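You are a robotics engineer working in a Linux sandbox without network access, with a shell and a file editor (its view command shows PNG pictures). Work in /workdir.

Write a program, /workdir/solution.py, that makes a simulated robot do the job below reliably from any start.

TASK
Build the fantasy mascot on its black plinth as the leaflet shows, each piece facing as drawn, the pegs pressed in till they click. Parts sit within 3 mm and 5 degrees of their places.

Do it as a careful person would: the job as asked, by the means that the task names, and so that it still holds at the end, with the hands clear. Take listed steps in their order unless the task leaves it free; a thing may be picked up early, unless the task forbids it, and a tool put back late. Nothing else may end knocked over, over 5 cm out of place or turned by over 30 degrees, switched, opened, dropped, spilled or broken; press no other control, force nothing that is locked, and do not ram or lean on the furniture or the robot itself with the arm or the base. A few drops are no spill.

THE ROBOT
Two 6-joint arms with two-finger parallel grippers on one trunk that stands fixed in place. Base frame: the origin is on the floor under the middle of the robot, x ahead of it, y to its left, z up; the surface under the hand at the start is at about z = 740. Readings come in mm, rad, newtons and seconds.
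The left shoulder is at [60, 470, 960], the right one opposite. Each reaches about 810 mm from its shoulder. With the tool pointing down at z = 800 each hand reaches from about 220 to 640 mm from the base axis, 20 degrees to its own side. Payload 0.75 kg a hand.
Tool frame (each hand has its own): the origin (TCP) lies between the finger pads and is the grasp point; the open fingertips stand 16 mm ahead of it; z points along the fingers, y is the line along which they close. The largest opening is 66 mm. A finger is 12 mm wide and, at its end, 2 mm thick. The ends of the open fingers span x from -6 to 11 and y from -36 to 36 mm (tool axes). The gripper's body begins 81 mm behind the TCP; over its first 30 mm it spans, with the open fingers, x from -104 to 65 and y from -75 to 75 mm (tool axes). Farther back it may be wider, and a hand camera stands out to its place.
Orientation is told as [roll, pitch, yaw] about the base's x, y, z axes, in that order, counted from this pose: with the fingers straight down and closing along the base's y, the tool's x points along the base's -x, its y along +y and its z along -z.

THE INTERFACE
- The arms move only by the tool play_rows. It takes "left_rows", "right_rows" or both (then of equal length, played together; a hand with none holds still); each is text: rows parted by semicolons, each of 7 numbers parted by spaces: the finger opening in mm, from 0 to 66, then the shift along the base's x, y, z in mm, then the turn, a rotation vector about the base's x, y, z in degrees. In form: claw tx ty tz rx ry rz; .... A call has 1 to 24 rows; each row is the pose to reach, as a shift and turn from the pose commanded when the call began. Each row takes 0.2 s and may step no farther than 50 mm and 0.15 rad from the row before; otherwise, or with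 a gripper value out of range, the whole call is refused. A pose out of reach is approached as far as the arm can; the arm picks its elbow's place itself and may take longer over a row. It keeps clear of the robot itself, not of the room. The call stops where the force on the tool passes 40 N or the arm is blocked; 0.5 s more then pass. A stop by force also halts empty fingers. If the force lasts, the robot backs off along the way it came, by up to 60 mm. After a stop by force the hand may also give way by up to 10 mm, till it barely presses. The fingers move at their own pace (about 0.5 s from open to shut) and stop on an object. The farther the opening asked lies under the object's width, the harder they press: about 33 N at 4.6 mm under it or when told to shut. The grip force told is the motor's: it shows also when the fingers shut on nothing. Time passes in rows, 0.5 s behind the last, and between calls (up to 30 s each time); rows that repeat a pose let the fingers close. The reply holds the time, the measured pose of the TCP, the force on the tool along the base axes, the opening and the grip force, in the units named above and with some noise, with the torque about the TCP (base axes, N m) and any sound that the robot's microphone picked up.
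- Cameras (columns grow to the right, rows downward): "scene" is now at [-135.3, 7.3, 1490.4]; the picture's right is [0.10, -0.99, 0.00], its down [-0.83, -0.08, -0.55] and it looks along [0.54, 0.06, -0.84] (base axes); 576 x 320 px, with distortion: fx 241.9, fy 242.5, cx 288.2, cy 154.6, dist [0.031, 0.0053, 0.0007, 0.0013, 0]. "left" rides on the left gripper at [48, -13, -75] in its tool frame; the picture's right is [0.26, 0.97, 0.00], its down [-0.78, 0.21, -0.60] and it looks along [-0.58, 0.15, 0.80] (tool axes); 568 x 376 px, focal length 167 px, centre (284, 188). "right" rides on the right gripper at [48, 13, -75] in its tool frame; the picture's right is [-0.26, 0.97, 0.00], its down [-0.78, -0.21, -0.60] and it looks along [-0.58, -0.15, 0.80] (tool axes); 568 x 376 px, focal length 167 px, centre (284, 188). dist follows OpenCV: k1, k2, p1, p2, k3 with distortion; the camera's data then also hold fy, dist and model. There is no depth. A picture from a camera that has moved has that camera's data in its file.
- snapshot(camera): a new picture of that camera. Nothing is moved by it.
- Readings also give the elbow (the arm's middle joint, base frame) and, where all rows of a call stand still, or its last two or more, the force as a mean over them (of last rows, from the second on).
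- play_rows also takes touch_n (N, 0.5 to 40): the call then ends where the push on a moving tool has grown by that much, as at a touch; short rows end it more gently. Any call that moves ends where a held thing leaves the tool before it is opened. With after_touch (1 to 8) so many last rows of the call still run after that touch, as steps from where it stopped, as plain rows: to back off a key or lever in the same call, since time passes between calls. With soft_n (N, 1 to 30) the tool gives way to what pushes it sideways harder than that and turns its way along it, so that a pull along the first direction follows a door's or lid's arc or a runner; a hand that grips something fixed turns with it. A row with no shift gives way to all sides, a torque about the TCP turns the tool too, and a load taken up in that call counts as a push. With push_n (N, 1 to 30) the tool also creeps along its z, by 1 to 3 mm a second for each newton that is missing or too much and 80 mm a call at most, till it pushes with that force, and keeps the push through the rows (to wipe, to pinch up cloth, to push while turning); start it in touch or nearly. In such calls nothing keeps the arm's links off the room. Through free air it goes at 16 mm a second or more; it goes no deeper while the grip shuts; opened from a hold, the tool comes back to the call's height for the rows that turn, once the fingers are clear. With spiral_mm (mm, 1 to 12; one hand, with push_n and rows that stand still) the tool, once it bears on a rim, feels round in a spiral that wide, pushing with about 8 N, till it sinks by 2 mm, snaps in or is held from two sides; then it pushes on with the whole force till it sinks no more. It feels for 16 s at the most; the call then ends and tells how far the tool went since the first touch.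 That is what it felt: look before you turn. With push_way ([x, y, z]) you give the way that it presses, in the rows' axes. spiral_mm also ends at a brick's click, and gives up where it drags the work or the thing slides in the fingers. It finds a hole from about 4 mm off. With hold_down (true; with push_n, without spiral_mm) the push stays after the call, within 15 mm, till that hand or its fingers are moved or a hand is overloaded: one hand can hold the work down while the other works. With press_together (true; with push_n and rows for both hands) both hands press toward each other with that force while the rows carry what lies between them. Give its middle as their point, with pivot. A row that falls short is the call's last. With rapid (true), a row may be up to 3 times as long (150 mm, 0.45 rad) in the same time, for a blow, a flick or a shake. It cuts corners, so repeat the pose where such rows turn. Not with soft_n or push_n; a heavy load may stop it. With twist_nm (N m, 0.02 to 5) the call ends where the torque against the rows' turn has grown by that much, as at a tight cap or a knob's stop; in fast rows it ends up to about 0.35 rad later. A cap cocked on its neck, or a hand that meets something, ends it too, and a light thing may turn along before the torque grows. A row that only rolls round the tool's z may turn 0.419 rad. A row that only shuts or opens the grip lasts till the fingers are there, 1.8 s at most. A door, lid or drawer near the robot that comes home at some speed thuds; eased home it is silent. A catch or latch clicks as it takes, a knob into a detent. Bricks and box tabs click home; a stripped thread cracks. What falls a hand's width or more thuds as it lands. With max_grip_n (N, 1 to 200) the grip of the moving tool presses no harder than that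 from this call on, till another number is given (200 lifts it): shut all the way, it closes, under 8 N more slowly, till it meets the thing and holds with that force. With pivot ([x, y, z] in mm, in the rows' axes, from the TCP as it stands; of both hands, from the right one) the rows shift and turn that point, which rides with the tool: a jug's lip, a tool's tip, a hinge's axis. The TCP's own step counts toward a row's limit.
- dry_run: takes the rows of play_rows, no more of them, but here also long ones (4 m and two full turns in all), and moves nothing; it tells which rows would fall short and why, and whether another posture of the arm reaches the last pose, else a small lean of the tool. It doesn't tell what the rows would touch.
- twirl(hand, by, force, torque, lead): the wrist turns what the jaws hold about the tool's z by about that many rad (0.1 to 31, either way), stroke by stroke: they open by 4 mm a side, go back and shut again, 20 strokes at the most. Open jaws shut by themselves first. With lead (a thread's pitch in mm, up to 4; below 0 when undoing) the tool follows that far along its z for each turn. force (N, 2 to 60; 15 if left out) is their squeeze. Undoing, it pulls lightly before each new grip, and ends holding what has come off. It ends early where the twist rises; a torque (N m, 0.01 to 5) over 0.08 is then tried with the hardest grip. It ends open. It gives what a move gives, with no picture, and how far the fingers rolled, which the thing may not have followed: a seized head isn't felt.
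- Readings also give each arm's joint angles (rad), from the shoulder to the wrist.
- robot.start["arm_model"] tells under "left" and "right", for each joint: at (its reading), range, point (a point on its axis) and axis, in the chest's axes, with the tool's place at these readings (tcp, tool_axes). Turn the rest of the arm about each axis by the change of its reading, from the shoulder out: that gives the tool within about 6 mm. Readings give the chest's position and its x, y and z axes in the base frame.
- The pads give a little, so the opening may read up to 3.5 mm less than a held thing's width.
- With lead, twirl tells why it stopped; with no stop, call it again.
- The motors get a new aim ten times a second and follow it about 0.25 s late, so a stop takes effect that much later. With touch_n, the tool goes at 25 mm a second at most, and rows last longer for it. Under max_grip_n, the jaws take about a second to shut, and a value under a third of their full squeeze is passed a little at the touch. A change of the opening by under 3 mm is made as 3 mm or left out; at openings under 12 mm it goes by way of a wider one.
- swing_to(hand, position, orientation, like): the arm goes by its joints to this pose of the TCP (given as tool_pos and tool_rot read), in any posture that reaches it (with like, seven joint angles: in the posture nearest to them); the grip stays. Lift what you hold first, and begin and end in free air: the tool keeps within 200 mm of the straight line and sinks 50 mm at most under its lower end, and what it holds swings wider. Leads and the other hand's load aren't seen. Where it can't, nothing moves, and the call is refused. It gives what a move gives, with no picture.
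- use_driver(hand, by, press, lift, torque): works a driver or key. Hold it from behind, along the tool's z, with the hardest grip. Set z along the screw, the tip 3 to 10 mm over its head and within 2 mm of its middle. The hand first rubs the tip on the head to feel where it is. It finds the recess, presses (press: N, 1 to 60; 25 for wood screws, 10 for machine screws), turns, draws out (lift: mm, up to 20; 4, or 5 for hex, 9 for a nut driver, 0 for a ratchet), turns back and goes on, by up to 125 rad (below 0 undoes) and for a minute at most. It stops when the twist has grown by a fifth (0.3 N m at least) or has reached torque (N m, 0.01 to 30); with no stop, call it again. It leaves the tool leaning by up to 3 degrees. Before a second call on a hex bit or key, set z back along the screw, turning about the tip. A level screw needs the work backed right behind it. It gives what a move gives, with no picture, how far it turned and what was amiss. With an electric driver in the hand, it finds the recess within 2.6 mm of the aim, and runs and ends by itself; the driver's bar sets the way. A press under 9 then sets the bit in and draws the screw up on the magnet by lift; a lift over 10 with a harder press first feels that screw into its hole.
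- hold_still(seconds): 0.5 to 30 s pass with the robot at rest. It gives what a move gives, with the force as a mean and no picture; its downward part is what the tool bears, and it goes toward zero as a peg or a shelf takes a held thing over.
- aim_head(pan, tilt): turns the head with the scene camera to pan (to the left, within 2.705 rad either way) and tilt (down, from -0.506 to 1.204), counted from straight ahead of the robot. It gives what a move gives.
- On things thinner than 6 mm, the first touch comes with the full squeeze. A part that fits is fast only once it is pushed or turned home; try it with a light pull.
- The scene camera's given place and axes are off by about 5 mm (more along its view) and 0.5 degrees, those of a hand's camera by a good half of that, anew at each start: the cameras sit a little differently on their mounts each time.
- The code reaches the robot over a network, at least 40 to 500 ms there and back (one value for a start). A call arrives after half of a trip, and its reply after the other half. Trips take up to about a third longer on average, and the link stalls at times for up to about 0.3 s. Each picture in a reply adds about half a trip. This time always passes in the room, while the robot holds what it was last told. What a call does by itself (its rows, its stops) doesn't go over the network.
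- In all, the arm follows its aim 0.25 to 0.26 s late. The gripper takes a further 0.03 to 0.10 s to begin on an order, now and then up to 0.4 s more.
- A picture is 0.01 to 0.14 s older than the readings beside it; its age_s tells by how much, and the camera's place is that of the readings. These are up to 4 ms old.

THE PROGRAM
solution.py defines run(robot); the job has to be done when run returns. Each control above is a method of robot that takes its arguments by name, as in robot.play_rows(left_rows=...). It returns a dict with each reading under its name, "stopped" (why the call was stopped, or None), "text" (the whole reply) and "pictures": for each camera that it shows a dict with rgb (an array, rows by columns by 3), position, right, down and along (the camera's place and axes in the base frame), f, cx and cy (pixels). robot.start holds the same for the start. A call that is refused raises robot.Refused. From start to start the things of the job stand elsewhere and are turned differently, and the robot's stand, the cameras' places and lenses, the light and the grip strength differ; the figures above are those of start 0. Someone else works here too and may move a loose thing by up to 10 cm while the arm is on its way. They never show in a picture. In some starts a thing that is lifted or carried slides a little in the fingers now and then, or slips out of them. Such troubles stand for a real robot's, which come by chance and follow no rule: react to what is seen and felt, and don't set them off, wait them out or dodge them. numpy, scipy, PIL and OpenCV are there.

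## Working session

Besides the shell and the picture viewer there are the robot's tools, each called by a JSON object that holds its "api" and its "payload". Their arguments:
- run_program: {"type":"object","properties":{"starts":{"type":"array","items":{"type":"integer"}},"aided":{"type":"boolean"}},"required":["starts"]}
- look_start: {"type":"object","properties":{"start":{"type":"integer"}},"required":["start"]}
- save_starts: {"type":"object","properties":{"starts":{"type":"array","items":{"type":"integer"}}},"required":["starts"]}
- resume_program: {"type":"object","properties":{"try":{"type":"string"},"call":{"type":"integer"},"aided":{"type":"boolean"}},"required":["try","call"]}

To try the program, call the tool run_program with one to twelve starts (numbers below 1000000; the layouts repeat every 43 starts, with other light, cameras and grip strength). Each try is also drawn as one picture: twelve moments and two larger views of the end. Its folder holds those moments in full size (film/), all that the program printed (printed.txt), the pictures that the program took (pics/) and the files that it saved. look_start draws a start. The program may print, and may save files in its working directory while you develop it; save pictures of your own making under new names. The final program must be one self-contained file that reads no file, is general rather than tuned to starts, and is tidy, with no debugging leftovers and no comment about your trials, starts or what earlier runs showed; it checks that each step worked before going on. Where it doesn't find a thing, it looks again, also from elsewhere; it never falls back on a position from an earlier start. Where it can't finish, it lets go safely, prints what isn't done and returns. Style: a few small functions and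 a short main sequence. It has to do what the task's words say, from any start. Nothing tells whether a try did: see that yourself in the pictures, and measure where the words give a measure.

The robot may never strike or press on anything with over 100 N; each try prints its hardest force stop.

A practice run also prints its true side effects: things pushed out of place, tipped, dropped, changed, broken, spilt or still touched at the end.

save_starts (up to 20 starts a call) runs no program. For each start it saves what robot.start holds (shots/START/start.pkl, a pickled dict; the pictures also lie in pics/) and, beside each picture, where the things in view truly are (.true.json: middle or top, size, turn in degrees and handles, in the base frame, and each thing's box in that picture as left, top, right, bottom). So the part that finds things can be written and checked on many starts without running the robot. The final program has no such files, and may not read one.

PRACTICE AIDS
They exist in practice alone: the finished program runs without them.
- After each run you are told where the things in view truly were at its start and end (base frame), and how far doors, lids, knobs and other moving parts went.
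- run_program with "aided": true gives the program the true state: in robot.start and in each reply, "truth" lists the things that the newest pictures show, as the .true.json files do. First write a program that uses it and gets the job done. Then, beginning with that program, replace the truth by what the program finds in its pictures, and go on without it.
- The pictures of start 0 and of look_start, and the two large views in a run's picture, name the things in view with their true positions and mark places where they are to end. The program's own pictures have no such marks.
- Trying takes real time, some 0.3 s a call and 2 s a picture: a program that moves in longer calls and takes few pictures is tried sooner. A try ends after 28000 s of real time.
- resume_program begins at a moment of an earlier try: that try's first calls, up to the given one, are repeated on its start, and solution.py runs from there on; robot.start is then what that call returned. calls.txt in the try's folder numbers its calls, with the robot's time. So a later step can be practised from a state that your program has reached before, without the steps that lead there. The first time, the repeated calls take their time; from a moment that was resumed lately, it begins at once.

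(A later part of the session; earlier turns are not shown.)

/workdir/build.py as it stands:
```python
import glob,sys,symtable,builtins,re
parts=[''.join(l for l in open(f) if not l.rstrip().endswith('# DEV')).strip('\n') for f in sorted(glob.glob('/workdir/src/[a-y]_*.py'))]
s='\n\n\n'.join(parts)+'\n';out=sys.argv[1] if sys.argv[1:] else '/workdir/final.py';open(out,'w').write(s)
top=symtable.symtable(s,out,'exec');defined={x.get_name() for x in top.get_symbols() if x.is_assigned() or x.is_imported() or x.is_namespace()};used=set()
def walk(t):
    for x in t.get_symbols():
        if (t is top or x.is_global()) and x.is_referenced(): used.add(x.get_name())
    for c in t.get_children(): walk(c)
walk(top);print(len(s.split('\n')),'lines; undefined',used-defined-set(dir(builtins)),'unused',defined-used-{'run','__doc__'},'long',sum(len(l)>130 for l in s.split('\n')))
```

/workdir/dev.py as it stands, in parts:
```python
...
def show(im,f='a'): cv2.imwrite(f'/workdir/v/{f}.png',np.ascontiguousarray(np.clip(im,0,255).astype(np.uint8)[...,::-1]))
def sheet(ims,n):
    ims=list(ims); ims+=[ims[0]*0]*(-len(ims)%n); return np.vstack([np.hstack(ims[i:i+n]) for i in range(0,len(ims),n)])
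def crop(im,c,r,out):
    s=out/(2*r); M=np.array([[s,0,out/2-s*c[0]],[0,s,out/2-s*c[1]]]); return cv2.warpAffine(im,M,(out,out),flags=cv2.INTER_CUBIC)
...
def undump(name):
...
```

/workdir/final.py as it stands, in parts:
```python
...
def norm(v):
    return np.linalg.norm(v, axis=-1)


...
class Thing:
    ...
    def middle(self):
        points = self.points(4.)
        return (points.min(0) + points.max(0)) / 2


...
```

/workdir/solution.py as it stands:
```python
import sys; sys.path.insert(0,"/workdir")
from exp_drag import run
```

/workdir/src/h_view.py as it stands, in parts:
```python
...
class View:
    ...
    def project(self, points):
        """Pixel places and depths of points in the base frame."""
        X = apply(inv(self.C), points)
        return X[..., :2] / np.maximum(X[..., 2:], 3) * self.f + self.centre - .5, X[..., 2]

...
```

View /workdir/v/c.png

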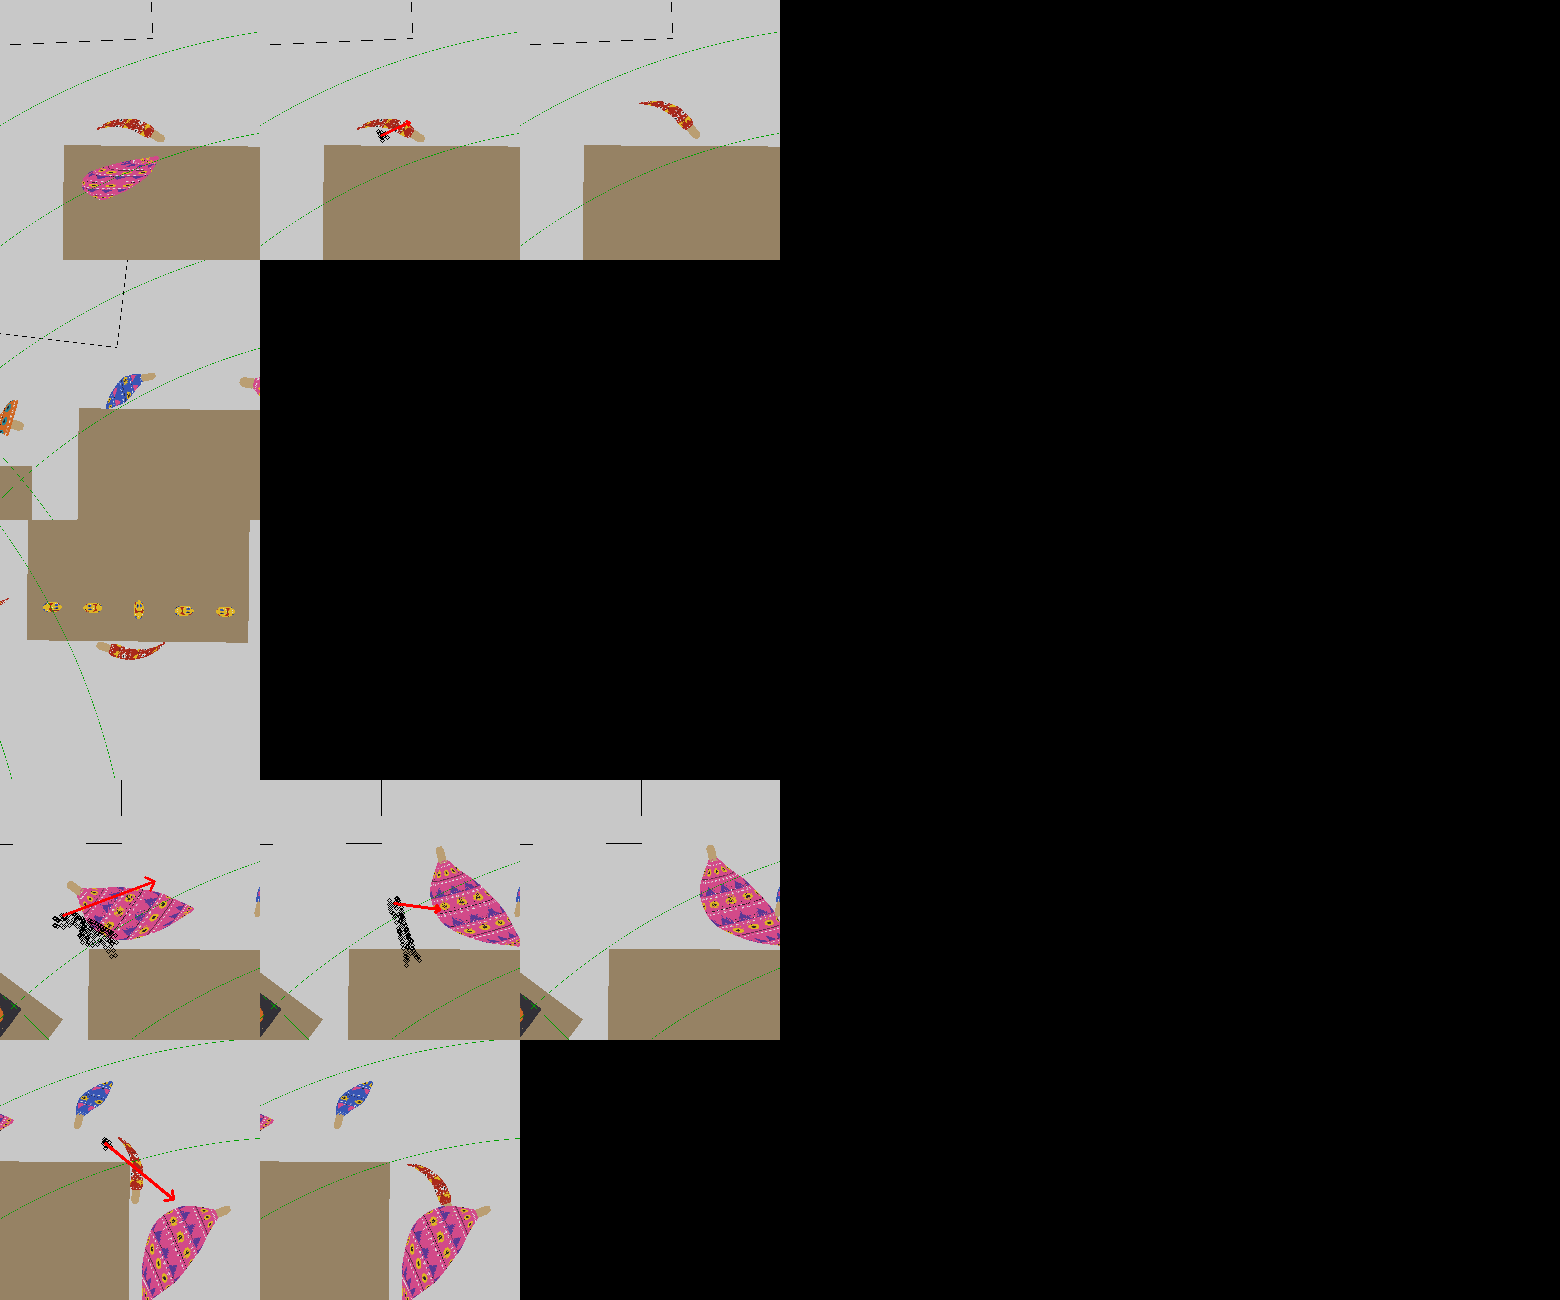

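```bash
cd /workdir && cp stub.py solution.py && cat solution.py && python3 build.py && python3 -c "
import ast,builtins,re
s=open('final.py').read();ns={};exec(compile(s,'final.py','exec'),ns)
import dis,types
def names(c):
    for i in dis.get_instructions(c):
        if i.opname=='LOAD_GLOBAL': yield i.argval
    for k in c.co_consts:
        if isinstance(k,types.CodeType): yield from names(k)
used=set(names(compile(s,'f','exec')));print('undefined',[n for n in used if n not in ns and not hasattr(builtins,n)])
print('unused',[n for n in ns if len(re.findall(r'\b%s\b'%n,s))==1])
"
```

```text
import sys; sys.path.insert(0,"/workdir")
from dev import full as run
2932 lines; undefined set() unused {'_', 'Seat'} long 5
undefined []
unused ['run']
```

{"api": "run_program", "payload": {"starts": [141,154]}}

```text
start 141: the program ran to its end; ended at 2211 s after 787 calls; force stops 0; side effects: none; picture: runs/047_start141/film.png
truly, at the start (base frame, mm): mascot plinth middle [515.0, -20.0, 751.0], turned -90.0 degrees; mascot body middle [393.0, 167.0, 773.0], turned -85.0 degrees; front leg middle [323.0, 137.0, 749.0], turned 75.0 degrees; front leg middle [666.0, 357.0, 749.0], turned -166.0 degrees; big hind leg middle [713.0, 325.0, 750.0], turned -4.0 degrees; big hind leg middle [414.0, -56.0, 750.0], turned -167.0 degrees; back spine middle [501.0, -168.0, 771.0], turned -93.0 degrees; back spine middle [498.0, -209.0, 771.0], turned 87.0 degrees; back spine middle [497.0, -255.0, 771.0], turned -3.0 degrees; back spine middle [493.0, -300.0, 771.0], turned -93.0 degrees; back spine middle [491.0, -341.0, 771.0], turned 87.0 degrees; ruffed neck middle [705.0, 249.0, 757.0], turned -32.0 degrees; curved tail middle [492.0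, 212.0, 748.0], turned 7.0 degrees; left wing middle [363.0, -273.0, 744.0], turned 62.0 degrees; right wing middle [646.0, 12.0, 747.0], turned -129.0 degrees; mascot head middle [521.0, 460.0, 761.0], turned -135.0 degrees
truly, at the end (base frame, mm): mascot plinth middle [514.0, -20.0, 751.0], turned -90.0 degrees; mascot body middle [393.0, 167.0, 773.0], turned -85.0 degrees; front leg middle [396.0, -400.0, 755.0], turned -7.0 degrees; front leg middle [498.0, 28.0, 791.0], turned -90.0 degrees; big hind leg middle [531.0, -60.0, 791.0], turned -90.0 degrees; big hind leg middle [497.0, -60.0, 791.0], turned -90.0 degrees; back spine middle [490.0, -173.0, 771.0], turned -90.0 degrees; back spine middle [490.0, -215.0, 771.0], turned 90.0 degrees; back spine middle [491.0, -260.0, 771.0], turned 0.0 degrees; back spine middle [490.0, -306.0, 771.0], turned -90.0 degrees; back spine middle [490.0, -347.0, 771.0], turned 90.0 degrees; ruffed neck middle [705.0, 249.0, 757.0], turned -32.0 degrees; curved tail middle [492.0, 212.0, 748.0], turned 7.0 degrees; left wing middle [363.0, -273.0, 744.0], turned 62.0 degrees; right wing middle [625.0, -102.0, 747.0], turned -90.0 degrees; mascot head middle [521.0, 460.0, 761.0], turned -135.0 degrees
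the front leg could not be fitted

start 154: the program ran to its end; ended at 2375 s after 1013 calls; force stops 0; side effects: none; picture: runs/047_start154/film.png
truly, at the start (base frame, mm): mascot plinth middle [580.0, 71.0, 751.0], turned -127.0 degrees; mascot body middle [353.0, 367.0, 773.0], turned -75.0 degrees; front leg middle [489.0, 460.0, 749.0], turned -106.0 degrees; front leg middle [402.0, 91.0, 749.0], turned -66.0 degrees; big hind leg middle [522.0, 174.0, 750.0], turned -180.0 degrees; big hind leg middle [680.0, 325.0, 750.0], turned 3.0 degrees; back spine middle [440.0, -95.0, 771.0], turned -90.0 degrees; back spine middle [440.0, -137.0, 771.0], turned 90.0 degrees; back spine middle [441.0, -182.0, 771.0], turned 0.0 degrees; back spine middle [440.0, -227.0, 771.0], turned -90.0 degrees; back spine middle [440.0, -269.0, 771.0], turned 90.0 degrees; ruffed neck middle [695.0, 384.0, 757.0], turned -39.0 degrees; curved tail middle [382.0, 208.0, 748.0], turned 81.0 degrees; left wing middle [547.0, -348.0, 744.0], turned -157.0 degrees; right wing middle [677.0, -107.0, 747.0], turned -37.0 degrees; mascot head middle [472.0, 605.0, 761.0], turned -85.0 degrees
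truly, at the end (base frame, mm): mascot plinth middle [577.0, 69.0, 751.0], turned -127.0 degrees; mascot body middle [353.0, 367.0, 773.0], turned -75.0 degrees; front leg middle [620.0, 97.0, 791.0], turned -126.0 degrees; front leg middle [593.0, 117.0, 791.0], turned -128.0 degrees; big hind leg middle [654.0, 47.0, 762.0], turned -147.0 degrees; big hind leg middle [567.0, 27.0, 791.0], turned -127.0 degrees; back spine middle [455.0, -89.0, 771.0], turned -105.0 degrees; back spine middle [444.0, -129.0, 771.0], turned 75.0 degrees; back spine middle [433.0, -173.0, 771.0], turned -15.0 degrees; back spine middle [420.0, -216.0, 771.0], turned -105.0 degrees; back spine middle [409.0, -256.0, 771.0], turned 75.0 degrees; ruffed neck middle [695.0, 384.0, 757.0], turned -39.0 degrees; curved tail middle [382.0, 208.0, 748.0], turned 81.0 degrees; left wing middle [544.0, -354.0, 744.0], turned -154.0 degrees; right wing middle [655.0, -354.0, 747.0], turned -51.0 degrees; mascot head middle [472.0, 605.0, 761.0], turned -85.0 degrees
the hind leg could not be fitted
```

```bash
cd /workdir; ./lg 047_start141 0 9999 "FOUND|PLAN|SEAT|CUT|TROUBLE|ANEW|POKE|BURDEN|SITE|PUSHED|LAY|GAVE|ASTRAY|touch|stroked" 110 200
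```

```text
[313 36] FOUND 20 [317.78 -454.662 705.558 461.743]
[313 62] SITE hind leg [706. 328.1 749.8] yaw -4 tilt 89 low 739.8 30.0 8.487418455458043 ('push', 'left', 'hind leg')
[350 62] touch [0.3 -0.3 -0.3] [-16.2 5.1 7.9]
[353 62] stroked [47.6 26.7 -0. ] [-15.1 3.9 4.8]
[364 64] PUSHED [48. 27. 0.] [-0.] expected hind leg [723.3 355.7 749.8] yaw 29 tilt 89 low 739.8 got hind leg [732.6 358.8 749.1] yaw 10 tilt 89 low 739.0
[364 89] SITE hind leg [732.6 358.8 749.1] yaw 10 tilt 89 low 739.0 30.0 8.154448225722309 ('push', 'left', 'hind leg')
[398 89] touch [0.8 -0.8 0.7] [-19.7 4.2 7.9]
[402 89] stroked [10.1 57.5 0.4] [10.1 -1.3 -3.8]
[413 89] PUSHED [8. 55. 0.] [29.791] expected hind leg [727.9 396.8 749.1] yaw 32 tilt 89 low 739.0 got hind leg [727.9 398.8 749.1] yaw 29 tilt 89 low 739.1
[413 111] SITE left ear [615.4 -54.9 745.3] yaw 136 tilt 103 low 739.2 30.0 14.631103241219202 ('rake', 'left', 'left ear')
[512 128] touch [0.1 -0.8 -2.9] [-9.2 -8.5 4.7]
[514 128] stroked [-39.2 -3.4 0. ] [9.2 10.5 -6.7]
[544 131] PUSHED [-40. -2. 0.] [6.8] expected left ear [580.9 -54.7 745.3] yaw 80 tilt 103 low 739.2 got left ear [594.8 -67.7 745.4] yaw 137 tilt 102 low 739.3
[566 144] touch [-0.3 0.6 -0.7] [-13.5 -10.2 5. ]
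[569 144] stroked [31. -56.7 0.1] [15.8 9.3 -3.6]
[588 145] PUSHED [31. -56. 0.] [6.8] expected left ear [590. -78.9 745.4] yaw 111 tilt 102 low 739.3 got left ear [594.2 -82.4 745.3] yaw 115 tilt 107 low 739.4
[620 160] touch [-1.4 0.6 -1.5] [-7.5 -9.7 6.3]
[624 160] stroked [-27.3 -70.9 -2. ] [8.3 9.7 -6.9]
[646 161] PUSHED [-26. -71. 0.] [6.8] expected left ear [599.4 -105.6 745.3] yaw 173 tilt 107 low 739.4 got left ear [598.5 -101.5 745.7] yaw -169 tilt 103 low 739.6
[674 175] touch [0.7 0.3 -2.9] [-4.6 -2.2 3.3]
[677 175] stroked [-12.2 20.5 1. ] [14.7 6.7 -0.5]
[694 177] PUSHED [-17. 26. 0.] [6.8] expected left ear [590.5 -91.8 745.7] yaw -152 tilt 103 low 739.6 got left ear [597.9 -100.4 747.1] yaw -166 tilt 102 low 741.0
[694 191] TROUBLE 291 no hand can get at the piece ['clear_site', 'rake', 'lay_down', 'best_of']
[730 208] SITE left ear [597.9 -100.4 747.1] yaw -166 tilt 102 low 741.0 30.0 9.34256885784798 ('set_aside', 'right', 'spine')
[783 209] LAY [5.385] spine [406.5 -350.7 761.9] yaw -106 tilt 0 low 740.0
[793 225] SITE left ear [597.9 -100.4 747.1] yaw -166 tilt 102 low 741.0 30.0 12.804482315372423 ('set_aside', 'right', 'left ear')
[832 226] LAY [1.739] left ear [381.2 -402.3 745.7] yaw -44 tilt 109 low 739.9
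[848 243] SITE right wing [638.6 15.5 747.1] yaw -129 tilt 112 low 739.9 30.0 14.635028965121833 ('rake', 'right', 'right wing')
[932 264] touch [-1.6 -0.3 -3.4] [-8.9 3.9 4.3]
[936 264] stroked [-0.3 -87.4 0.6] [-18.2 12.6 2.3]
[952 269] PUSHED [2. -86. 0.] [7.] expected right wing [592.9 -35.5 747.1] yaw 147 tilt 112 low 739.9 got right wing [662.8 -53.4 746.2] yaw -94 tilt 112 low 738.9
[980 280] touch [-0.2 0.1 -3.4] [-10. 9.7 6. ]
[984 280] stroked [-55.2 -45.1 -2.4] [8.4 -10.5 -2.4]
[1001 281] PUSHED [-54. -45. 0.] [6.8] expected right wing [620.9 -92.4 746.2] yaw -90 tilt 112 low 738.9 got right wing [628.2 -98.1 745.9] yaw -97 tilt 112 low 738.6
[1001 293] TROUBLE 393 no hand can get at the piece ['clear_site', 'rake', 'lay_down', 'best_of']
[1034 334] SITE right wing [628.2 -98.1 745.9] yaw -97 tilt 112 low 738.6 30.0 16.63760372428296 ('rake', 'left', 'right wing')
[1067 334] TROUBLE 404 a pose is out of reach ['clear_site', 'rake', 'pick', 'take_hold', 'steer', 'glide', 'straight']
[1089 367] SITE right wing [628.8 -98.3 745.7] yaw -97 tilt 112 low 738.5 30.0 18.63760544005191 ('rake', 'left', 'right wing')
[1122 367] TROUBLE 415 a pose is out of reach ['clear_site', 'rake', 'pick', 'take_hold', 'steer', 'glide', 'straight']
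[1145 399] SITE right wing [628.8 -98.5 745.8] yaw -97 tilt 112 low 738.5 30.0 18.723524532014356 ('push', 'right', 'right wing')
[1187 400] touch [1.2 1. -1.1] [-15.1 -8.3 5.1]
[1189 400] stroked [-3.2 5.4 -0.1] [13. 5.7 -4. ]
[1201 400] PUSHED [-10. 16. 0.] [42.749] expected right wing [623.3 -92.4 745.8] yaw -86 tilt 112 low 738.5 got right wing [628.3 -98.6 745.6] yaw -97 tilt 112 low 738.3
[1201 432] SITE right wing [628.3 -98.6 745.6] yaw -97 tilt 112 low 738.3 30.0 18.689456322137737 ('push', 'right', 'right wing')
[1241 432] touch [2.4 1.7 -1.5] [-15.3 -9.3 5.9]
[1244 432] stroked [-16.4 13.3 0.4] [16. 10.7 -5.6]
[1258 433] PUSHED [-19. 14. 0.] [0.] expected right wing [617.2 -89.8 745.6] yaw -81 tilt 112 low 738.3 got right wing [623.3 -94.3 745.7] yaw -82 tilt 112 low 738.4
[1258 465] SITE right wing [623.3 -94.3 745.7] yaw -82 tilt 112 low 738.4 30.0 20.63760911978735 ('rake', 'left', 'right wing')
[1292 465] TROUBLE 452 a pose is out of reach ['clear_site', 'rake', 'pick', 'take_hold', 'steer', 'glide', 'straight']
[1315 498] SITE right wing [623.5 -94.3 745.6] yaw -82 tilt 112 low 738.4 30.0 18.587984361191594 ('push', 'right', 'right wing')
[1356 498] touch [0.8 0.4 -0.9] [-14. -7.6 4.7]
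[1358 498] stroked [-17.6 -2.4 1.4] [16.3 9.3 -5.8]
[1370 499] PUSHED [-20. -0. 0.] [-0.] expected right wing [614.6 -89.9 745.6] yaw -78 tilt 112 low 738.4 got right wing [622.6 -93.8 745.6] yaw -83 tilt 112 low 738.3
[1370 529] SITE right wing [622.6 -93.8 745.6] yaw -83 tilt 112 low 738.3 30.0 22.637603324829257 ('rake', 'left', 'right wing')
[1404 530] TROUBLE 475 a pose is out of reach ['clear_site', 'rake', 'pick', 'take_hold', 'steer', 'glide', 'straight']
[1429 562] SITE right wing [623.1 -93.4 745.8] yaw -83 tilt 112 low 738.5 30.0 24.637603495208953 ('rake', 'left', 'right wing')
[1462 562] TROUBLE 487 a pose is out of reach ['clear_site', 'rake', 'pick', 'take_hold', 'steer', 'glide', 'straight']
[1485 596] SITE right wing [622.8 -93.5 745.5] yaw -83 tilt 112 low 738.3 30.0 18.19928481888896 ('push', 'left', 'right wing')
[1525 596] touch [0.5 -0.3 -4.1] [-11.2 7.1 4.1]
[1528 596] stroked [-12.6 -31.8 -1.5] [-16.4 13.5 3.4]
[1543 597] PUSHED [-13. -32. 0.] [6.8] expected right wing [618.2 -100.1 745.5] yaw -86 tilt 112 low 738.3 got right wing [618.7 -98.4 745.5] yaw -90 tilt 112 low 738.2
[1543 627] SITE right wing [618.7 -98.4 745.5] yaw -90 tilt 112 low 738.2 30.0 34.80501474690586 ('set_aside', 'right', 'right wing')
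[1543 633] TROUBLE 510 no hand can get at the piece ['fill', 'place', 'lay_down', 'best_of']
[1584 638] TROUBLE 513 no hand can get at the piece ['fill', 'place', 'lay_down', 'best_of']
[1594 644] TROUBLE 516 no hand can get at the piece ['fill', 'place', 'lay_down', 'best_of']
[1604 650] TROUBLE 519 no hand can get at the piece ['fill', 'place', 'lay_down', 'best_of']
[1614 655] TROUBLE 522 no hand can get at the piece ['fill', 'place', 'lay_down', 'best_of']
[1624 660] TROUBLE 525 no hand can get at the piece ['fill', 'place', 'lay_down', 'best_of']
[1634 666] TROUBLE 528 no hand can get at the piece ['fill', 'place', 'lay_down', 'best_of']
[1644 671] TROUBLE 531 no hand can get at the piece ['fill', 'place', 'lay_down', 'best_of']
[1654 677] TROUBLE 534 no hand can get at the piece ['fill', 'place', 'lay_down', 'best_of']
[1663 682] TROUBLE 537 no hand can get at the piece ['fill', 'place', 'lay_down', 'best_of']
[1673 687] TROUBLE 540 no hand can get at the piece ['fill', 'place', 'lay_down', 'best_of']
[1682 692] TROUBLE 543 no hand can get at the piece ['fill', 'place', 'lay_down', 'best_of']
[1692 695] GAVE UP the front leg could not be fitted
[1803 706] SEAT hind leg clicks 1 True [0.4 -0.2 -0.6] mm [0.2 0.2 0.2] deg [42.4 -17.2 -0.6]
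[1803 712] PLAN front leg (-44, -17, 0) left 1 burden 0.6 cost 6.5 at [-0. 2. 53.] z [-0. -0.71 -0.71] y [-1. 0. 0.] w 23 p 24 wedge -0.09 front leg [659.4 359.8 748.9] yaw -166 tilt 90 low 739.7
[1906 719] SEAT front leg clicks 1 True [1.5 -0.7 -1. ] mm [-0.4 0.6 -0. ] deg [-42.5 -17.7 -1. ]
[1906 720] PLAN hind leg (42, 17, 0) left 1 burden 1.5 cost 6.8 at [-6. 3. 3.] z [0.3 -0.84 0.46] y [-0.95 -0.26 0.16] w 34 p 35 wedge 0.03 hind leg [727.9 398.8 749.1] yaw 29 tilt 89 low 739.1
[1965 727] TROUBLE 685 the fingers missed the hind leg ['fill', 'place', 'bring', 'hand_over', 'take_hold']
[2011 731] TROUBLE 703 the fingers missed the hind leg ['fill', 'place', 'bring', 'hand_over', 'take_hold']
[2048 734] TROUBLE 717 the fingers missed the hind leg ['fill', 'place', 'bring', 'hand_over', 'take_hold']
[2053 735] LAY [2.818] hind leg [424.4 342.7 749.8] yaw 177 tilt 89 low 739.9
[2087 742] PLAN hind leg (42, 17, 0) left 1 burden 2.1 cost 5.4 at [-5. 0. 4.] z [-0.04 -0.97 -0.26] y [0.99 -0. -0.16] w 35 p 35 wedge -0.00 hind leg [449.9 342.4 749.4] yaw 139 tilt 89 low 739.4
[2186 753] SEAT hind leg clicks 1 True [1.5 -0.2 -2. ] mm [0.1 0.2 0.2] deg [43.5 16.8 -2. ]
```

```bash
cd /workdir && ./lg 047_start154 0 9999 "FOUND|PLAN|SEAT|CUT|TROUBLE|ANEW|POKE|BURDEN|SITE|PUSHED|LAY|GAVE|ASTRAY|touch|stroked" 120 200
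```

```text
[293 35] FOUND 20 [336.642 -397.892 697.101 604.467]
[293 72] SITE right horn [625.1 -294.2 745.3] yaw -94 tilt 82 low 739.3 30.0 8.330183802230021 ('push', 'right', 'right horn')
[331 72] touch [-0.4 -1.3 0.8] [-16.4 -4.8 5.9]
[336 72] stroked [-56.4 -63.1 6. ] [11.1 2.1 -3.9]
[345 73] PUSHED [-57. -67. 0.] [0.] expected right horn [620.3 -322.2 745.3] yaw -58 tilt 82 low 739.3 got right horn [620.6 -320.2 741.9] yaw -66 tilt 81 low 734.8
[345 74] SITE right ear [691.1 -256.2 745.6] yaw -32 tilt 102 low 739.4 15.937173524788168 8.972861834845432 ('set_aside', 'right', 'right ear')
[372 75] LAY [1.242] right ear [464.7 -391.6 745.7] yaw 112 tilt 109 low 739.9
[387 97] SITE right wing [679.7 -107.8 746.2] yaw -36 tilt 112 low 738.9 30.0 14.637959206577673 ('rake', 'left', 'right wing')
[480 122] touch [0.9 -1.7 -2.9] [-11.5 -5. 5.5]
[485 123] stroked [10.8 -107.3 -0.4] [17.7 5.7 -0.1]
[510 129] PUSHED [11. -107. 0.] [6.8] expected right wing [688.3 -212.7 746.2] yaw -42 tilt 112 low 738.9 got right wing [667.6 -201.3 746.7] yaw -86 tilt 112 low 739.5
[537 149] touch [3.1 -6.3 -1.1] [-19.3 -9.5 4.2]
[542 149] stroked [-4.4 -81. -0.1] [20.9 5.9 -3.1]
[564 156] PUSHED [-4. -80. 0.] [6.8] expected right wing [665.2 -253.5 746.7] yaw -86 tilt 112 low 739.5 got right wing [684.9 -216.1 745.9] yaw -40 tilt 112 low 738.6
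[593 177] touch [-1.1 -0.4 -4.9] [-14.1 -6.2 4. ]
[596 177] stroked [4.8 -41.6 -1. ] [17.9 5.7 -6.5]
[608 182] PUSHED [5. -41. 0.] [6.8] expected right wing [678.9 -243.6 745.9] yaw -55 tilt 112 low 738.6 got right wing [675.9 -227.4 745.7] yaw -78 tilt 112 low 738.5
[653 208] touch [1.5 -1.2 0.3] [-10.7 -4. 8.3]
[657 208] stroked [4.2 -96.1 -2. ] [13.4 1.7 -5.2]
[680 214] PUSHED [5. -94. 0.] [6.8] expected right wing [682.5 -311.5 745.7] yaw -76 tilt 112 low 738.5 got right wing [703. -244.9 746.3] yaw -15 tilt 112 low 739.1
[713 239] touch [-0.1 -0.1 -4.7] [-2.8 -0.2 2.3]
[717 239] stroked [-40.1 -47.9 -1. ] [15.8 2.5 -5.2]
[728 244] PUSHED [-40. -49. 0.] [6.8] expected right wing [677. -258.7 746.3] yaw -34 tilt 112 low 739.1 got right wing [690.2 -250.8 745.6] yaw -54 tilt 112 low 738.4
[767 273] touch [-0.9 0.1 -4.5] [-14.3 -7. 3.3]
[771 273] stroked [-3.4 -87.4 -1.7] [15.3 3.8 -4.7]
[783 278] PUSHED [-4. -87. 0.] [6.8] expected right wing [684.1 -304.7 745.6] yaw -60 tilt 112 low 738.4 got right wing [696.5 -294.4 745.2] yaw -44 tilt 112 low 737.9
[824 307] touch [0. -0.7 -2. ] [0.4 0.1 3.7]
[828 307] stroked [-37.1 -71.8 1.6] [13.7 5.1 -5.7]
[852 314] PUSHED [-38. -72. 0.] [6.8] expected right wing [699.3 -300. 745.2] yaw -52 tilt 112 low 737.9 got right wing [657. -355. 745.7] yaw -51 tilt 112 low 738.4
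[852 316] LAY [5.29] hind leg [362.9 -252.4 755.5] yaw 0 tilt 82 low 739.7
[876 327] PLAN front leg (-44, -17, 0) right 1 burden 0.1 cost 5.3 at [-0. 3. 53.] z [-0. -0.87 -0.5 ] y [1. -0. -0.] w 23 p 24 wedge -0.09 front leg [405.5 89.6 748.8] yaw -67 tilt 90 low 739.6
[977 332] SEAT front leg clicks 1 True [-0.1 -0.1 -0.6] mm [0.2 -0.2 -0.6] deg [-44.1 -17.1 -0.6]
[977 335] PLAN hind leg (42, 17, 0) right 1 burden 0.2 cost 4.5 at [2. 0. 12.] z [1. -0. -0.] y [0. 1. -0.] w 18 p 19 wedge -0.00 hind leg [377.7 -259.5 761.9] yaw -1 tilt 83 low 746.6
[1000 339] TROUBLE 412 the hind leg is not where it was ['fill', 'place', 'fetch', 'pick', 'come_to_loose']
[1033 344] PLAN hind leg (42, 17, 0) right 1 burden 2.0 cost 5.3 at [-5. 0. 4.] z [-0. -1. -0.] y [0.99 -0. -0.16] w 35 p 35 wedge 0.03 hind leg [333.6 -275.7 748.5] yaw 55 tilt 88 low 738.4
[1070 346] CUT ['stopped in row 1 (left hand): the held thing left the tool; the commanded pose is now the measured one']
[1074 346] TROUBLE 452 the hind leg has slid to the end of the fingers ['fill', 'place', 'bring', 'hand_over', 'fit_load', 'check_hold']
[1079 346] LAY [9.098] hind leg [409. 136. 762.8] yaw 74 tilt 66 low 741.5
[1158 354] PLAN hind leg (42, 17, 0) left 1 burden 4.2 cost 6.0 at [-5. -0. 4.] z [0.04 0.97 0.26] y [0.99 -0. -0.16] w 35 p 35 wedge 0.05 hind leg [311.6 79.4 749.4] yaw 71 tilt 88 low 739.4
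[1200 359] TROUBLE 534 no grasp can seat the hind leg ['fill', 'place', 'bring']
[1318 366] SEAT hind leg clicks 0 True [0.4 -0.1 0.8] mm [-0.1 0.2 0.1] deg [42.4 16.9 0.8]
[1318 366] ANEW left cost 2.9 at [6. 2. 37.] z [0.34 0.71 -0.62] y [0.87 -0. 0.49] w 41 p 44 wedge 1.44
[1333 366] CUT ['stopped in row 2 (left hand): the held thing left the tool; the commanded pose is now the measured one']
[1338 366] TROUBLE 604 the fingers missed the hind leg ['fill', 'press_again', 'press_anew', 'take_hold']
[1372 376] SEAT hind leg clicks 0 False [0. 0. 0.] mm [0. 0. -0.] deg [42. 17. 0.]
[1401 380] BURDEN 8.244063727483939 inf hind leg [683. 323.9 748. ] yaw 3 tilt 89 low 737.9 None
[1401 380] PLAN hind leg (42, 17, 0) left 1 burden 8.2 cost 9.6 at [-2. 3. 52.] z [0.3 -0.84 0.46] y [-0.95 -0.26 0.16] w 39 p 41 wedge 0.16 hind leg [683. 323.9 748. ] yaw 3 tilt 89 low 737.9
[1422 380] TROUBLE 643 the fingers missed the hind leg ['fill', 'place', 'fetch', 'pick', 'take_hold']
[1440 414] BURDEN 10.28700524542895 7.122591903466198 hind leg [683.5 323.8 747.7] yaw 3 tilt 89 low 737.6 ('push', 'left', 'hind leg')
[1440 414] PLAN hind leg (42, 17, 0) left 1 burden 10.3 cost 11.9 at [-2. 3. 52.] z [0.3 -0.84 0.46] y [0.95 0.26 -0.16] w 39 p 41 wedge 0.16 hind leg [683.5 323.8 747.7] yaw 3 tilt 89 low 737.6
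[1549 417] CUT ['stopped in row 1 (left hand): the held thing left the tool; the commanded pose is now the measured one']
[1557 418] CUT ['stopped in row 7 (left hand): the held thing left the tool; the commanded pose is now the measured one']
[1559 418] TROUBLE 699 the hind leg slipped out of the fingers ['fill', 'place', 'insert', 'travel', 'follow']
[1625 491] BURDEN 12.043419091561685 6.6204884664239625 hind leg [465.1 -44.3 748.1] yaw 75 tilt 89 low 738.0 ('push', 'right', 'hind leg')
[1668 492] touch [-1.5 2.3 2.4] [-10.7 -11.1 12.4]
[1670 492] stroked [20.2 17.3 0.2] [-8.3 -11.1 4. ]
[1682 494] PUSHED [21. 16. 0.] [38.813] expected hind leg [475. -42. 748.1] yaw 70 tilt 89 low 738.0 got hind leg [479.2 -34.3 748.1] yaw 78 tilt 89 low 738.1
[1682 496] PLAN hind leg (42, 17, 0) right 1 burden 1.2 cost 6.9 at [-6. 2. 2.] z [0.11 -0.71 0.7 ] y [-0.99 0. 0.16] w 35 p 36 wedge 0.05 hind leg [479.2 -34.3 748.1] yaw 78 tilt 89 low 738.1
[1708 497] TROUBLE 759 the fingers missed the hind leg ['fill', 'place', 'fetch', 'pick', 'take_hold']
[1725 500] PLAN hind leg (42, 17, 0) right 1 burden 2.3 cost 8.7 at [-6. 2. 2.] z [0.11 -0.71 0.7 ] y [0.99 -0. -0.16] w 35 p 36 wedge 0.05 hind leg [479.5 -32.7 748. ] yaw 73 tilt 89 low 738.0
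[1776 504] TROUBLE 792 the fingers missed the hind leg ['fill', 'place', 'bring', 'hand_over', 'take_hold']
[1819 507] TROUBLE 809 the fingers missed the hind leg ['fill', 'place', 'bring', 'hand_over', 'take_hold']
[1894 515] SEAT hind leg clicks 1 True [0.3 0. -0.2] mm [0. 0.1 -0.6] deg [42.3 17. -0.2]
[1894 517] PLAN front leg (-44, 17, 0) left 2 burden 0.2 cost 8.3 at [-1. 3. 46.] z [0.25 -0.93 -0.26] y [-0.97 -0.26 -0. ] w 23 p 24 wedge -0.16 front leg [492.1 459.4 748.8] yaw -106 tilt 90 low 739
[2018 527] SEAT front leg clicks 1 True [0.1 -0.1 -0.4] mm [0.1 -0.1 1.7] deg [-43.9 16.9 -0.4]
[2018 538] BURDEN inf inf hind leg [658.3 46.2 760.7] yaw -147 tilt 116 low 739.0 None
[2018 538] TROUBLE 911 no hand can get at the hind leg ['fill', 'place', 'fetch']
[2050 549] BURDEN inf inf hind leg [657.1 45.1 760.4] yaw -147 tilt 117 low 738.2 None
[2050 549] TROUBLE 919 no hand can get at the hind leg ['fill', 'place', 'fetch']
[2077 559] BURDEN inf inf hind leg [657.2 45.5 759.5] yaw -146 tilt 117 low 737.4 None
[2077 559] TROUBLE 927 no hand can get at the hind leg ['fill', 'place', 'fetch']
[2102 570] BURDEN inf inf hind leg [657.4 45.6 759.7] yaw -146 tilt 117 low 737.6 None
[2102 570] TROUBLE 935 no hand can get at the hind leg ['fill', 'place', 'fetch']
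[2127 579] BURDEN inf inf hind leg [657.5 45.7 759.3] yaw -147 tilt 117 low 737.2 None
[2127 579] TROUBLE 943 no hand can get at the hind leg ['fill', 'place', 'fetch']
[2157 591] BURDEN inf inf hind leg [657.3 45. 759.7] yaw -147 tilt 117 low 737.5 None
[2157 591] TROUBLE 952 no hand can get at the hind leg ['fill', 'place', 'fetch']
[2187 603] BURDEN inf inf hind leg [656.9 45. 760.1] yaw -147 tilt 118 low 737.9 None
[2187 603] TROUBLE 960 no hand can get at the hind leg ['fill', 'place', 'fetch']
[2214 614] BURDEN inf inf hind leg [656.9 45.8 759.9] yaw -146 tilt 117 low 737.8 None
[2214 614] TROUBLE 968 no hand can get at the hind leg ['fill', 'place', 'fetch']
[2241 626] BURDEN inf inf hind leg [657.1 45.1 760.2] yaw -146 tilt 117 low 738.0 None
[2241 626] TROUBLE 976 no hand can get at the hind leg ['fill', 'place', 'fetch']
[2270 638] BURDEN inf inf hind leg [657.3 45.3 759.6] yaw -146 tilt 117 low 737.5 None
[2270 638] TROUBLE 984 no hand can get at the hind leg ['fill', 'place', 'fetch']
[2301 649] BURDEN inf inf hind leg [656.8 45.3 760. ] yaw -146 tilt 118 low 737.9 None
[2301 649] TROUBLE 993 no hand can get at the hind leg ['fill', 'place', 'fetch']
[2329 662] BURDEN inf inf hind leg [657. 45. 759.7] yaw -147 tilt 118 low 737.5 None
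[2329 662] TROUBLE 1001 no hand can get at the hind leg ['fill', 'place', 'fetch']
[2357 663] GAVE UP the hind leg could not be fitted
```

```bash
cd /workdir && ./lg 047_start141 1906 2050 "at grasp|shut|match|stay|options" 34 190; echo; ./lg 047_start154 1033 1080 "at grasp|shut|match|stay|options" 14 190;echo; ./lg 047_start154 1300 1340 "at grasp|shut|seated|PRESSED" 14 190; echo; ./lg 047_start154 1401 1560 "at grasp|shut|match|stay|options" 34 190; echo;./lg 047_start154 1682 1820 "at grasp|shut|match|stay|options" 34 190; grep -n "hind leg" -A7 src/b_parts.py | head -14
```

```text
[1912 720] match hind leg [0.085] [3071.] [-0.4 -0.5 0.3] mm [-0.3 -0.1 0.1] deg
[1920 720] at grasp [1. -1.6 -1.9] mm [0.1 0.2 -0.4] deg [-10.3 -0.7 0.7]
[1922 720] at grasp [1.2 -2.1 -1.8] mm [0.2 0.3 -0.2] deg [2.1 -0.3 -0.5]
[1925 720] shut hind leg 28.8 [34.351]
[1926 721] match hind leg [0.929] [5864.] [-1.9 -3.4 3. ] mm [-3.8 -2.1 -20.8] deg
[1926 721] wide match [0.931] [4855. 4879.] [1.9 -14. 9.2] mm [-5.5 -9.6 -31.7] deg
[1926 721] stay inf
[1926 722] options [3.856 4.386 4.51 4.821]
[1950 726] match hind leg [0.938] [10011.] [1.5 -0.6 -0.2] mm [4.3 -0.2 -3.4] deg
[1950 727] wide match [0.928] [11052. 10974.] [2.6 4.1 0.4] mm [-5.8 -0. 2.5] deg
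[1958 727] at grasp [1.8 0.7 -2.5] mm [-0.2 0.1 0. ] deg [-3. -2.7 -1.1]
[1960 727] at grasp [2. -0.6 -1. ] mm [0.1 0.1 -0.2] deg [-0.4 -1.5 -1.4]
[1962 727] shut hind leg 0.0 [39.219]
[1980 727] stay inf
[1980 728] options [5.252 5.32 5.418 5.488]
[1994 729] match hind leg [0.941] [6435.] [0.2 1.3 -1.3] mm [3.6 1. 2.8] deg
[1994 730] wide match [0.911] [9692. 10008.] [0.5 3.9 2.9] mm [-15.5 -12.3 -19.8] deg
[2003 731] at grasp [1.5 -0.2 0.3] mm [0.2 0.1 -0.3] deg [2.4 0.5 -0.2]
[2005 731] at grasp [-1.3 0.2 -0.1] mm [-0.3 -0. 0.3] deg [0.3 0. -2.8]
[2008 731] shut hind leg 0.0 [8.]
[2024 731] stay inf
[2024 732] options [5.32 5.488 5.994 6.001]
[2034 732] match hind leg [0.936] [6650.] [-4.7 -0.8 0.7] mm [-0.1 4.2 -1.8] deg
[2034 734] wide match [0.886] [11918. 5465.] [0.1 -23.8 2.4] mm [-17.8 -10.6 -12.3] deg
[2041 734] at grasp [-1.2 -0.5 0.8] mm [-0.1 -0.3 -0. ] deg [1.8 0.3 -0.6]
[2043 734] at grasp [0.6 -0.7 0.4] mm [0. 0.3 0.1] deg [-2.2 -1.4 2.4]
[2044 734] shut hind leg 0.0 [8.]

[1038 344] match hind leg [0.101] [2304.] [-0.5 -0.7 0.1] mm [0.8 0.2 0.8] deg
[1042 344] at grasp [-0.7 0.8 -1.2] mm [-0.2 -0.3 -0.2] deg [-0.5 0.3 1.2]
[1044 344] at grasp [-0. 0.6 -0.5] mm [-0.2 0.1 0.2] deg [-1.8 -1.7 0.1]
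[1045 344] shut hind leg 32.0 [34.669]
[1047 345] match hind leg [0.346] [4043.] [-0.6 -0.5 -0.5] mm [0.2 -9.8 0.9] deg
[1047 345] stay inf
[1047 345] options [4.305 4.309 4.549 4.756]
[1056 345] match hind leg [0.138] [7448.] [-0.2 0.3 -0.3] mm [0. -0. -0.5] deg
[1064 346] at grasp [-0.1 -1.4 -0.2] mm [0.1 0.1 0.1] deg [-4.7 3.2 1.8]
[1066 346] at grasp [-1.6 -1. 0.2] mm [0.1 -0.3 0.2] deg [1.2 -0.2 -1.2]
[1068 346] shut hind leg 35.2 [38.459]

[1314 365] PRESSED 16.0 of 15 [-0. 0. -1.] [-1.7 -1.6 -1.3] [11.4 9.6 8.4] -0.2 0
[1325 366] seated [0.208] [21353.] [1.4 0.8 -0.2] mm [-0.1 -0. -0.1] deg
[1331 366] at grasp [-0.3 -0.4 0.6] mm [-0. -0.1 0.3] deg [-0.8 0.2 -1.5]
[1335 366] shut hind leg 0.0 [41.301]

[1408 380] match hind leg [0.101] [2349.] [0.4 0.2 0.3] mm [0.3 -0.3 0.6] deg
[1416 380] at grasp [2. -1.2 -3. ] mm [0.2 0.2 0.2] deg [10.8 -0.7 -1.9]
[1418 380] at grasp [4. -3.6 -5.3] mm [0.4 0.2 0.2] deg [-12.7 1.6 1.7]
[1419 380] shut hind leg 55.1 [39.238]
[1440 381] match hind leg [0.106] [5372.] [0.3 -0.4 -0.2] mm [-0.3 -0. -0.7] deg
[1478 414] match hind leg [0.13] [4060.] [-0.6 -0.1 0.4] mm [-0.1 -0. 0.2] deg
[1487 414] at grasp [-0.1 2.2 -1.7] mm [-0.2 -0.2 -0.1] deg [3.7 -0.2 -0.5]
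[1489 414] at grasp [-0.2 3.2 -1.6] mm [-0.5 -0.3 -0.1] deg [0.4 -0.4 -1.2]
[1492 414] shut hind leg 36.0 [39.238]
[1494 414] match hind leg [0.161] [8380.] [-2.9 -1. -0.9] mm [-0.5 2.6 -0.9] deg
[1494 414] stay inf
[1494 415] options [6.897 6.947 6.98 7.044]
[1504 416] match hind leg [0.12] [10562.] [-0.1 0.1 -0.1] mm [0.1 -0.1 -0.2] deg
[1510 416] at grasp [0.1 -0.3 0.2] mm [0. -0.1 0. ] deg [1.6 0.9 -1.6]
[1512 416] shut hind leg 16.3 [17.318]
[1515 416] match hind leg [0.14] [8229.] [0.1 -0.5 1.1] mm [-3.3 -0.3 -0.1] deg
[1515 416] stay inf
[1515 416] options [7.135 7.34 7.349 7.422]
[1535 417] match hind leg [0.137] [7337.] [0.6 0. -0.2] mm [0.1 -0.5 0.5] deg
[1543 417] at grasp [0.8 1.5 0.1] mm [0.2 -0. -0. ] deg [-0.8 4.6 -2. ]
[1544 417] at grasp [2. -2.7 1.3] mm [0.4 0.1 0.1] deg [1.2 0.9 -3. ]
[1548 417] shut hind leg 35.5 [38.729]
[1553 417] match hind leg [0.88] [4912.] [5.3 -5.5 -1.7] mm [-10. -7.4 2.9] deg
[1553 418] wide match [0.833] [4950. 5460.] [6.5 -5. -14. ] mm [0.7 -6. 15.5] deg
[1553 418] stay 0.7648767004895409

[1682 492] match hind leg [0.788] [6158.] [-0.4 3.1 0.9] mm [2.1 2.8 -3.9] deg
[1682 494] wide match [0.108] [6347. 6347.] [4.8 0.5 1.2] mm [-0.3 7.5 0.2] deg
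[1694 497] match hind leg [0.088] [3011.] [-0.2 -0.3 1.2] mm [-0.2 -0.1 0.1] deg
[1702 497] at grasp [-3.6 -7.2 -6.5] mm [0.8 0.2 -0. ] deg [0.3 8.9 0.5]
[1704 497] at grasp [-3.6 -6.9 -6.5] mm [0.9 0.3 -0.1] deg [-3.3 0.5 1. ]
[1705 497] shut hind leg 46.6 [34.823]
[1725 497] match hind leg [0.1] [5821.] [4.3 0.2 -0.9] mm [0. -4.9 -0.1] deg
[1731 500] match hind leg [0.18] [1476.] [-0.6 1.3 0.8] mm [0.7 0.4 0.1] deg
[1735 500] at grasp [0.2 2.8 -4.1] mm [-0.4 -0.1 0.2] deg [4.1 9.4 -0.7]
[1737 500] at grasp [1.1 3.2 -3.4] mm [-0.6 -0.1 -0.4] deg [1. 5.2 -1.5]
[1740 500] shut hind leg 28.6 [34.823]
[1742 500] match hind leg [0.455] [1534.] [2.9 0.8 4.1] mm [3.5 -7.2 2.7] deg
[1742 501] wide match [0.511] [1712. 1697.] [3. 1.4 2.9] mm [-0.2 -4.8 4.2] deg
[1742 501] stay inf
[1742 501] options [8.019 8.492 8.743 9.024]
[1760 502] match hind leg [0.889] [3998.] [0.7 0. -1.8] mm [2.1 -5.6 -2.4] deg
[1760 503] wide match [0.672] [2882. 2968.] [1.3 0.1 -1.9] mm [30.5 5.4 -1. ] deg
[1770 504] at grasp [-5.8 -0.3 -6.1] mm [0.1 1.1 -0.2] deg [-2.2 1.9 -0.3]
[1772 504] at grasp [-6.5 0.6 -5.5] mm [-0.1 0.7 0.3] deg [0.3 2.4 1. ]
[1773 504] shut hind leg 52.9 [39.665]
[1793 504] stay inf
[1793 505] options [8.839 9.309 9.531 9.575]
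[1804 506] match hind leg [0.868] [4792.] [2. -1.4 -2.1] mm [-5.4 -0.5 -10.4] deg
[1804 507] wide match [0.614] [3451. 3780.] [2.4 0.9 7.8] mm [33.4 -10.3 11.7] deg
[1814 507] at grasp [0.7 0.8 -0.3] mm [0.1 -0.2 -0.2] deg [0.2 -0.2 -2.1]
[1816 507] shut hind leg 0.0 [38.773]
19:    'hind leg': dict(
20-        colours=('orange', 'teal', 'purple'), bands=5, repeats=7, square=0.08,
21-        pegs=[(0, 0, 0, -12, 8), (0, 0, 58.3, 70, 8)],
22-        rings=[
23-            [-6, -5.5, -3.7, 0, 4, 5.5, 6, 5.7, 4.3, 2.1, -0.1, -1.7, -2, -1.7, -1.1, 0],
24-            [0] * 16,
25-            [0, 5, 8.6, 10.5, 13, 16.7, 21, 25.9, 29.5, 33.2, 36.7, 40.8, 45.2, 50.1, 54.4, 58.3],
26-            [18, 17.1, 14.8, 11.7, 8.7, 8.3, 9.2, 10.9, 13, 15.6, 18.1, 19.8, 20.2, 20.1, 19.8, 19.1],
```

```bash
cd /workdir && cat > t8.py <<'E'
from dev import *
ims=[]
for f in sys.argv[2:]:
    w,M,V=undump(f);k=sys.argv[1]
    for v in V[-2:]:
        t=min([t for t in w.things if t.kind==k],key=lambda t:norm(t.middle-v.C[:3,3]));uv=v.project(t.middle[None])[0][0]
        ims.append(crop(np.clip(v.image*1.3,0,255).astype(np.uint8),uv,85,330))
show(sheet(ims,4))
E
python3 t8.py 'hind leg' runs/047_start141/trouble_{685,703,717}.pkl runs/047_start154/trouble_{452,792,809}.pkl
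```

```text
(no output)
```

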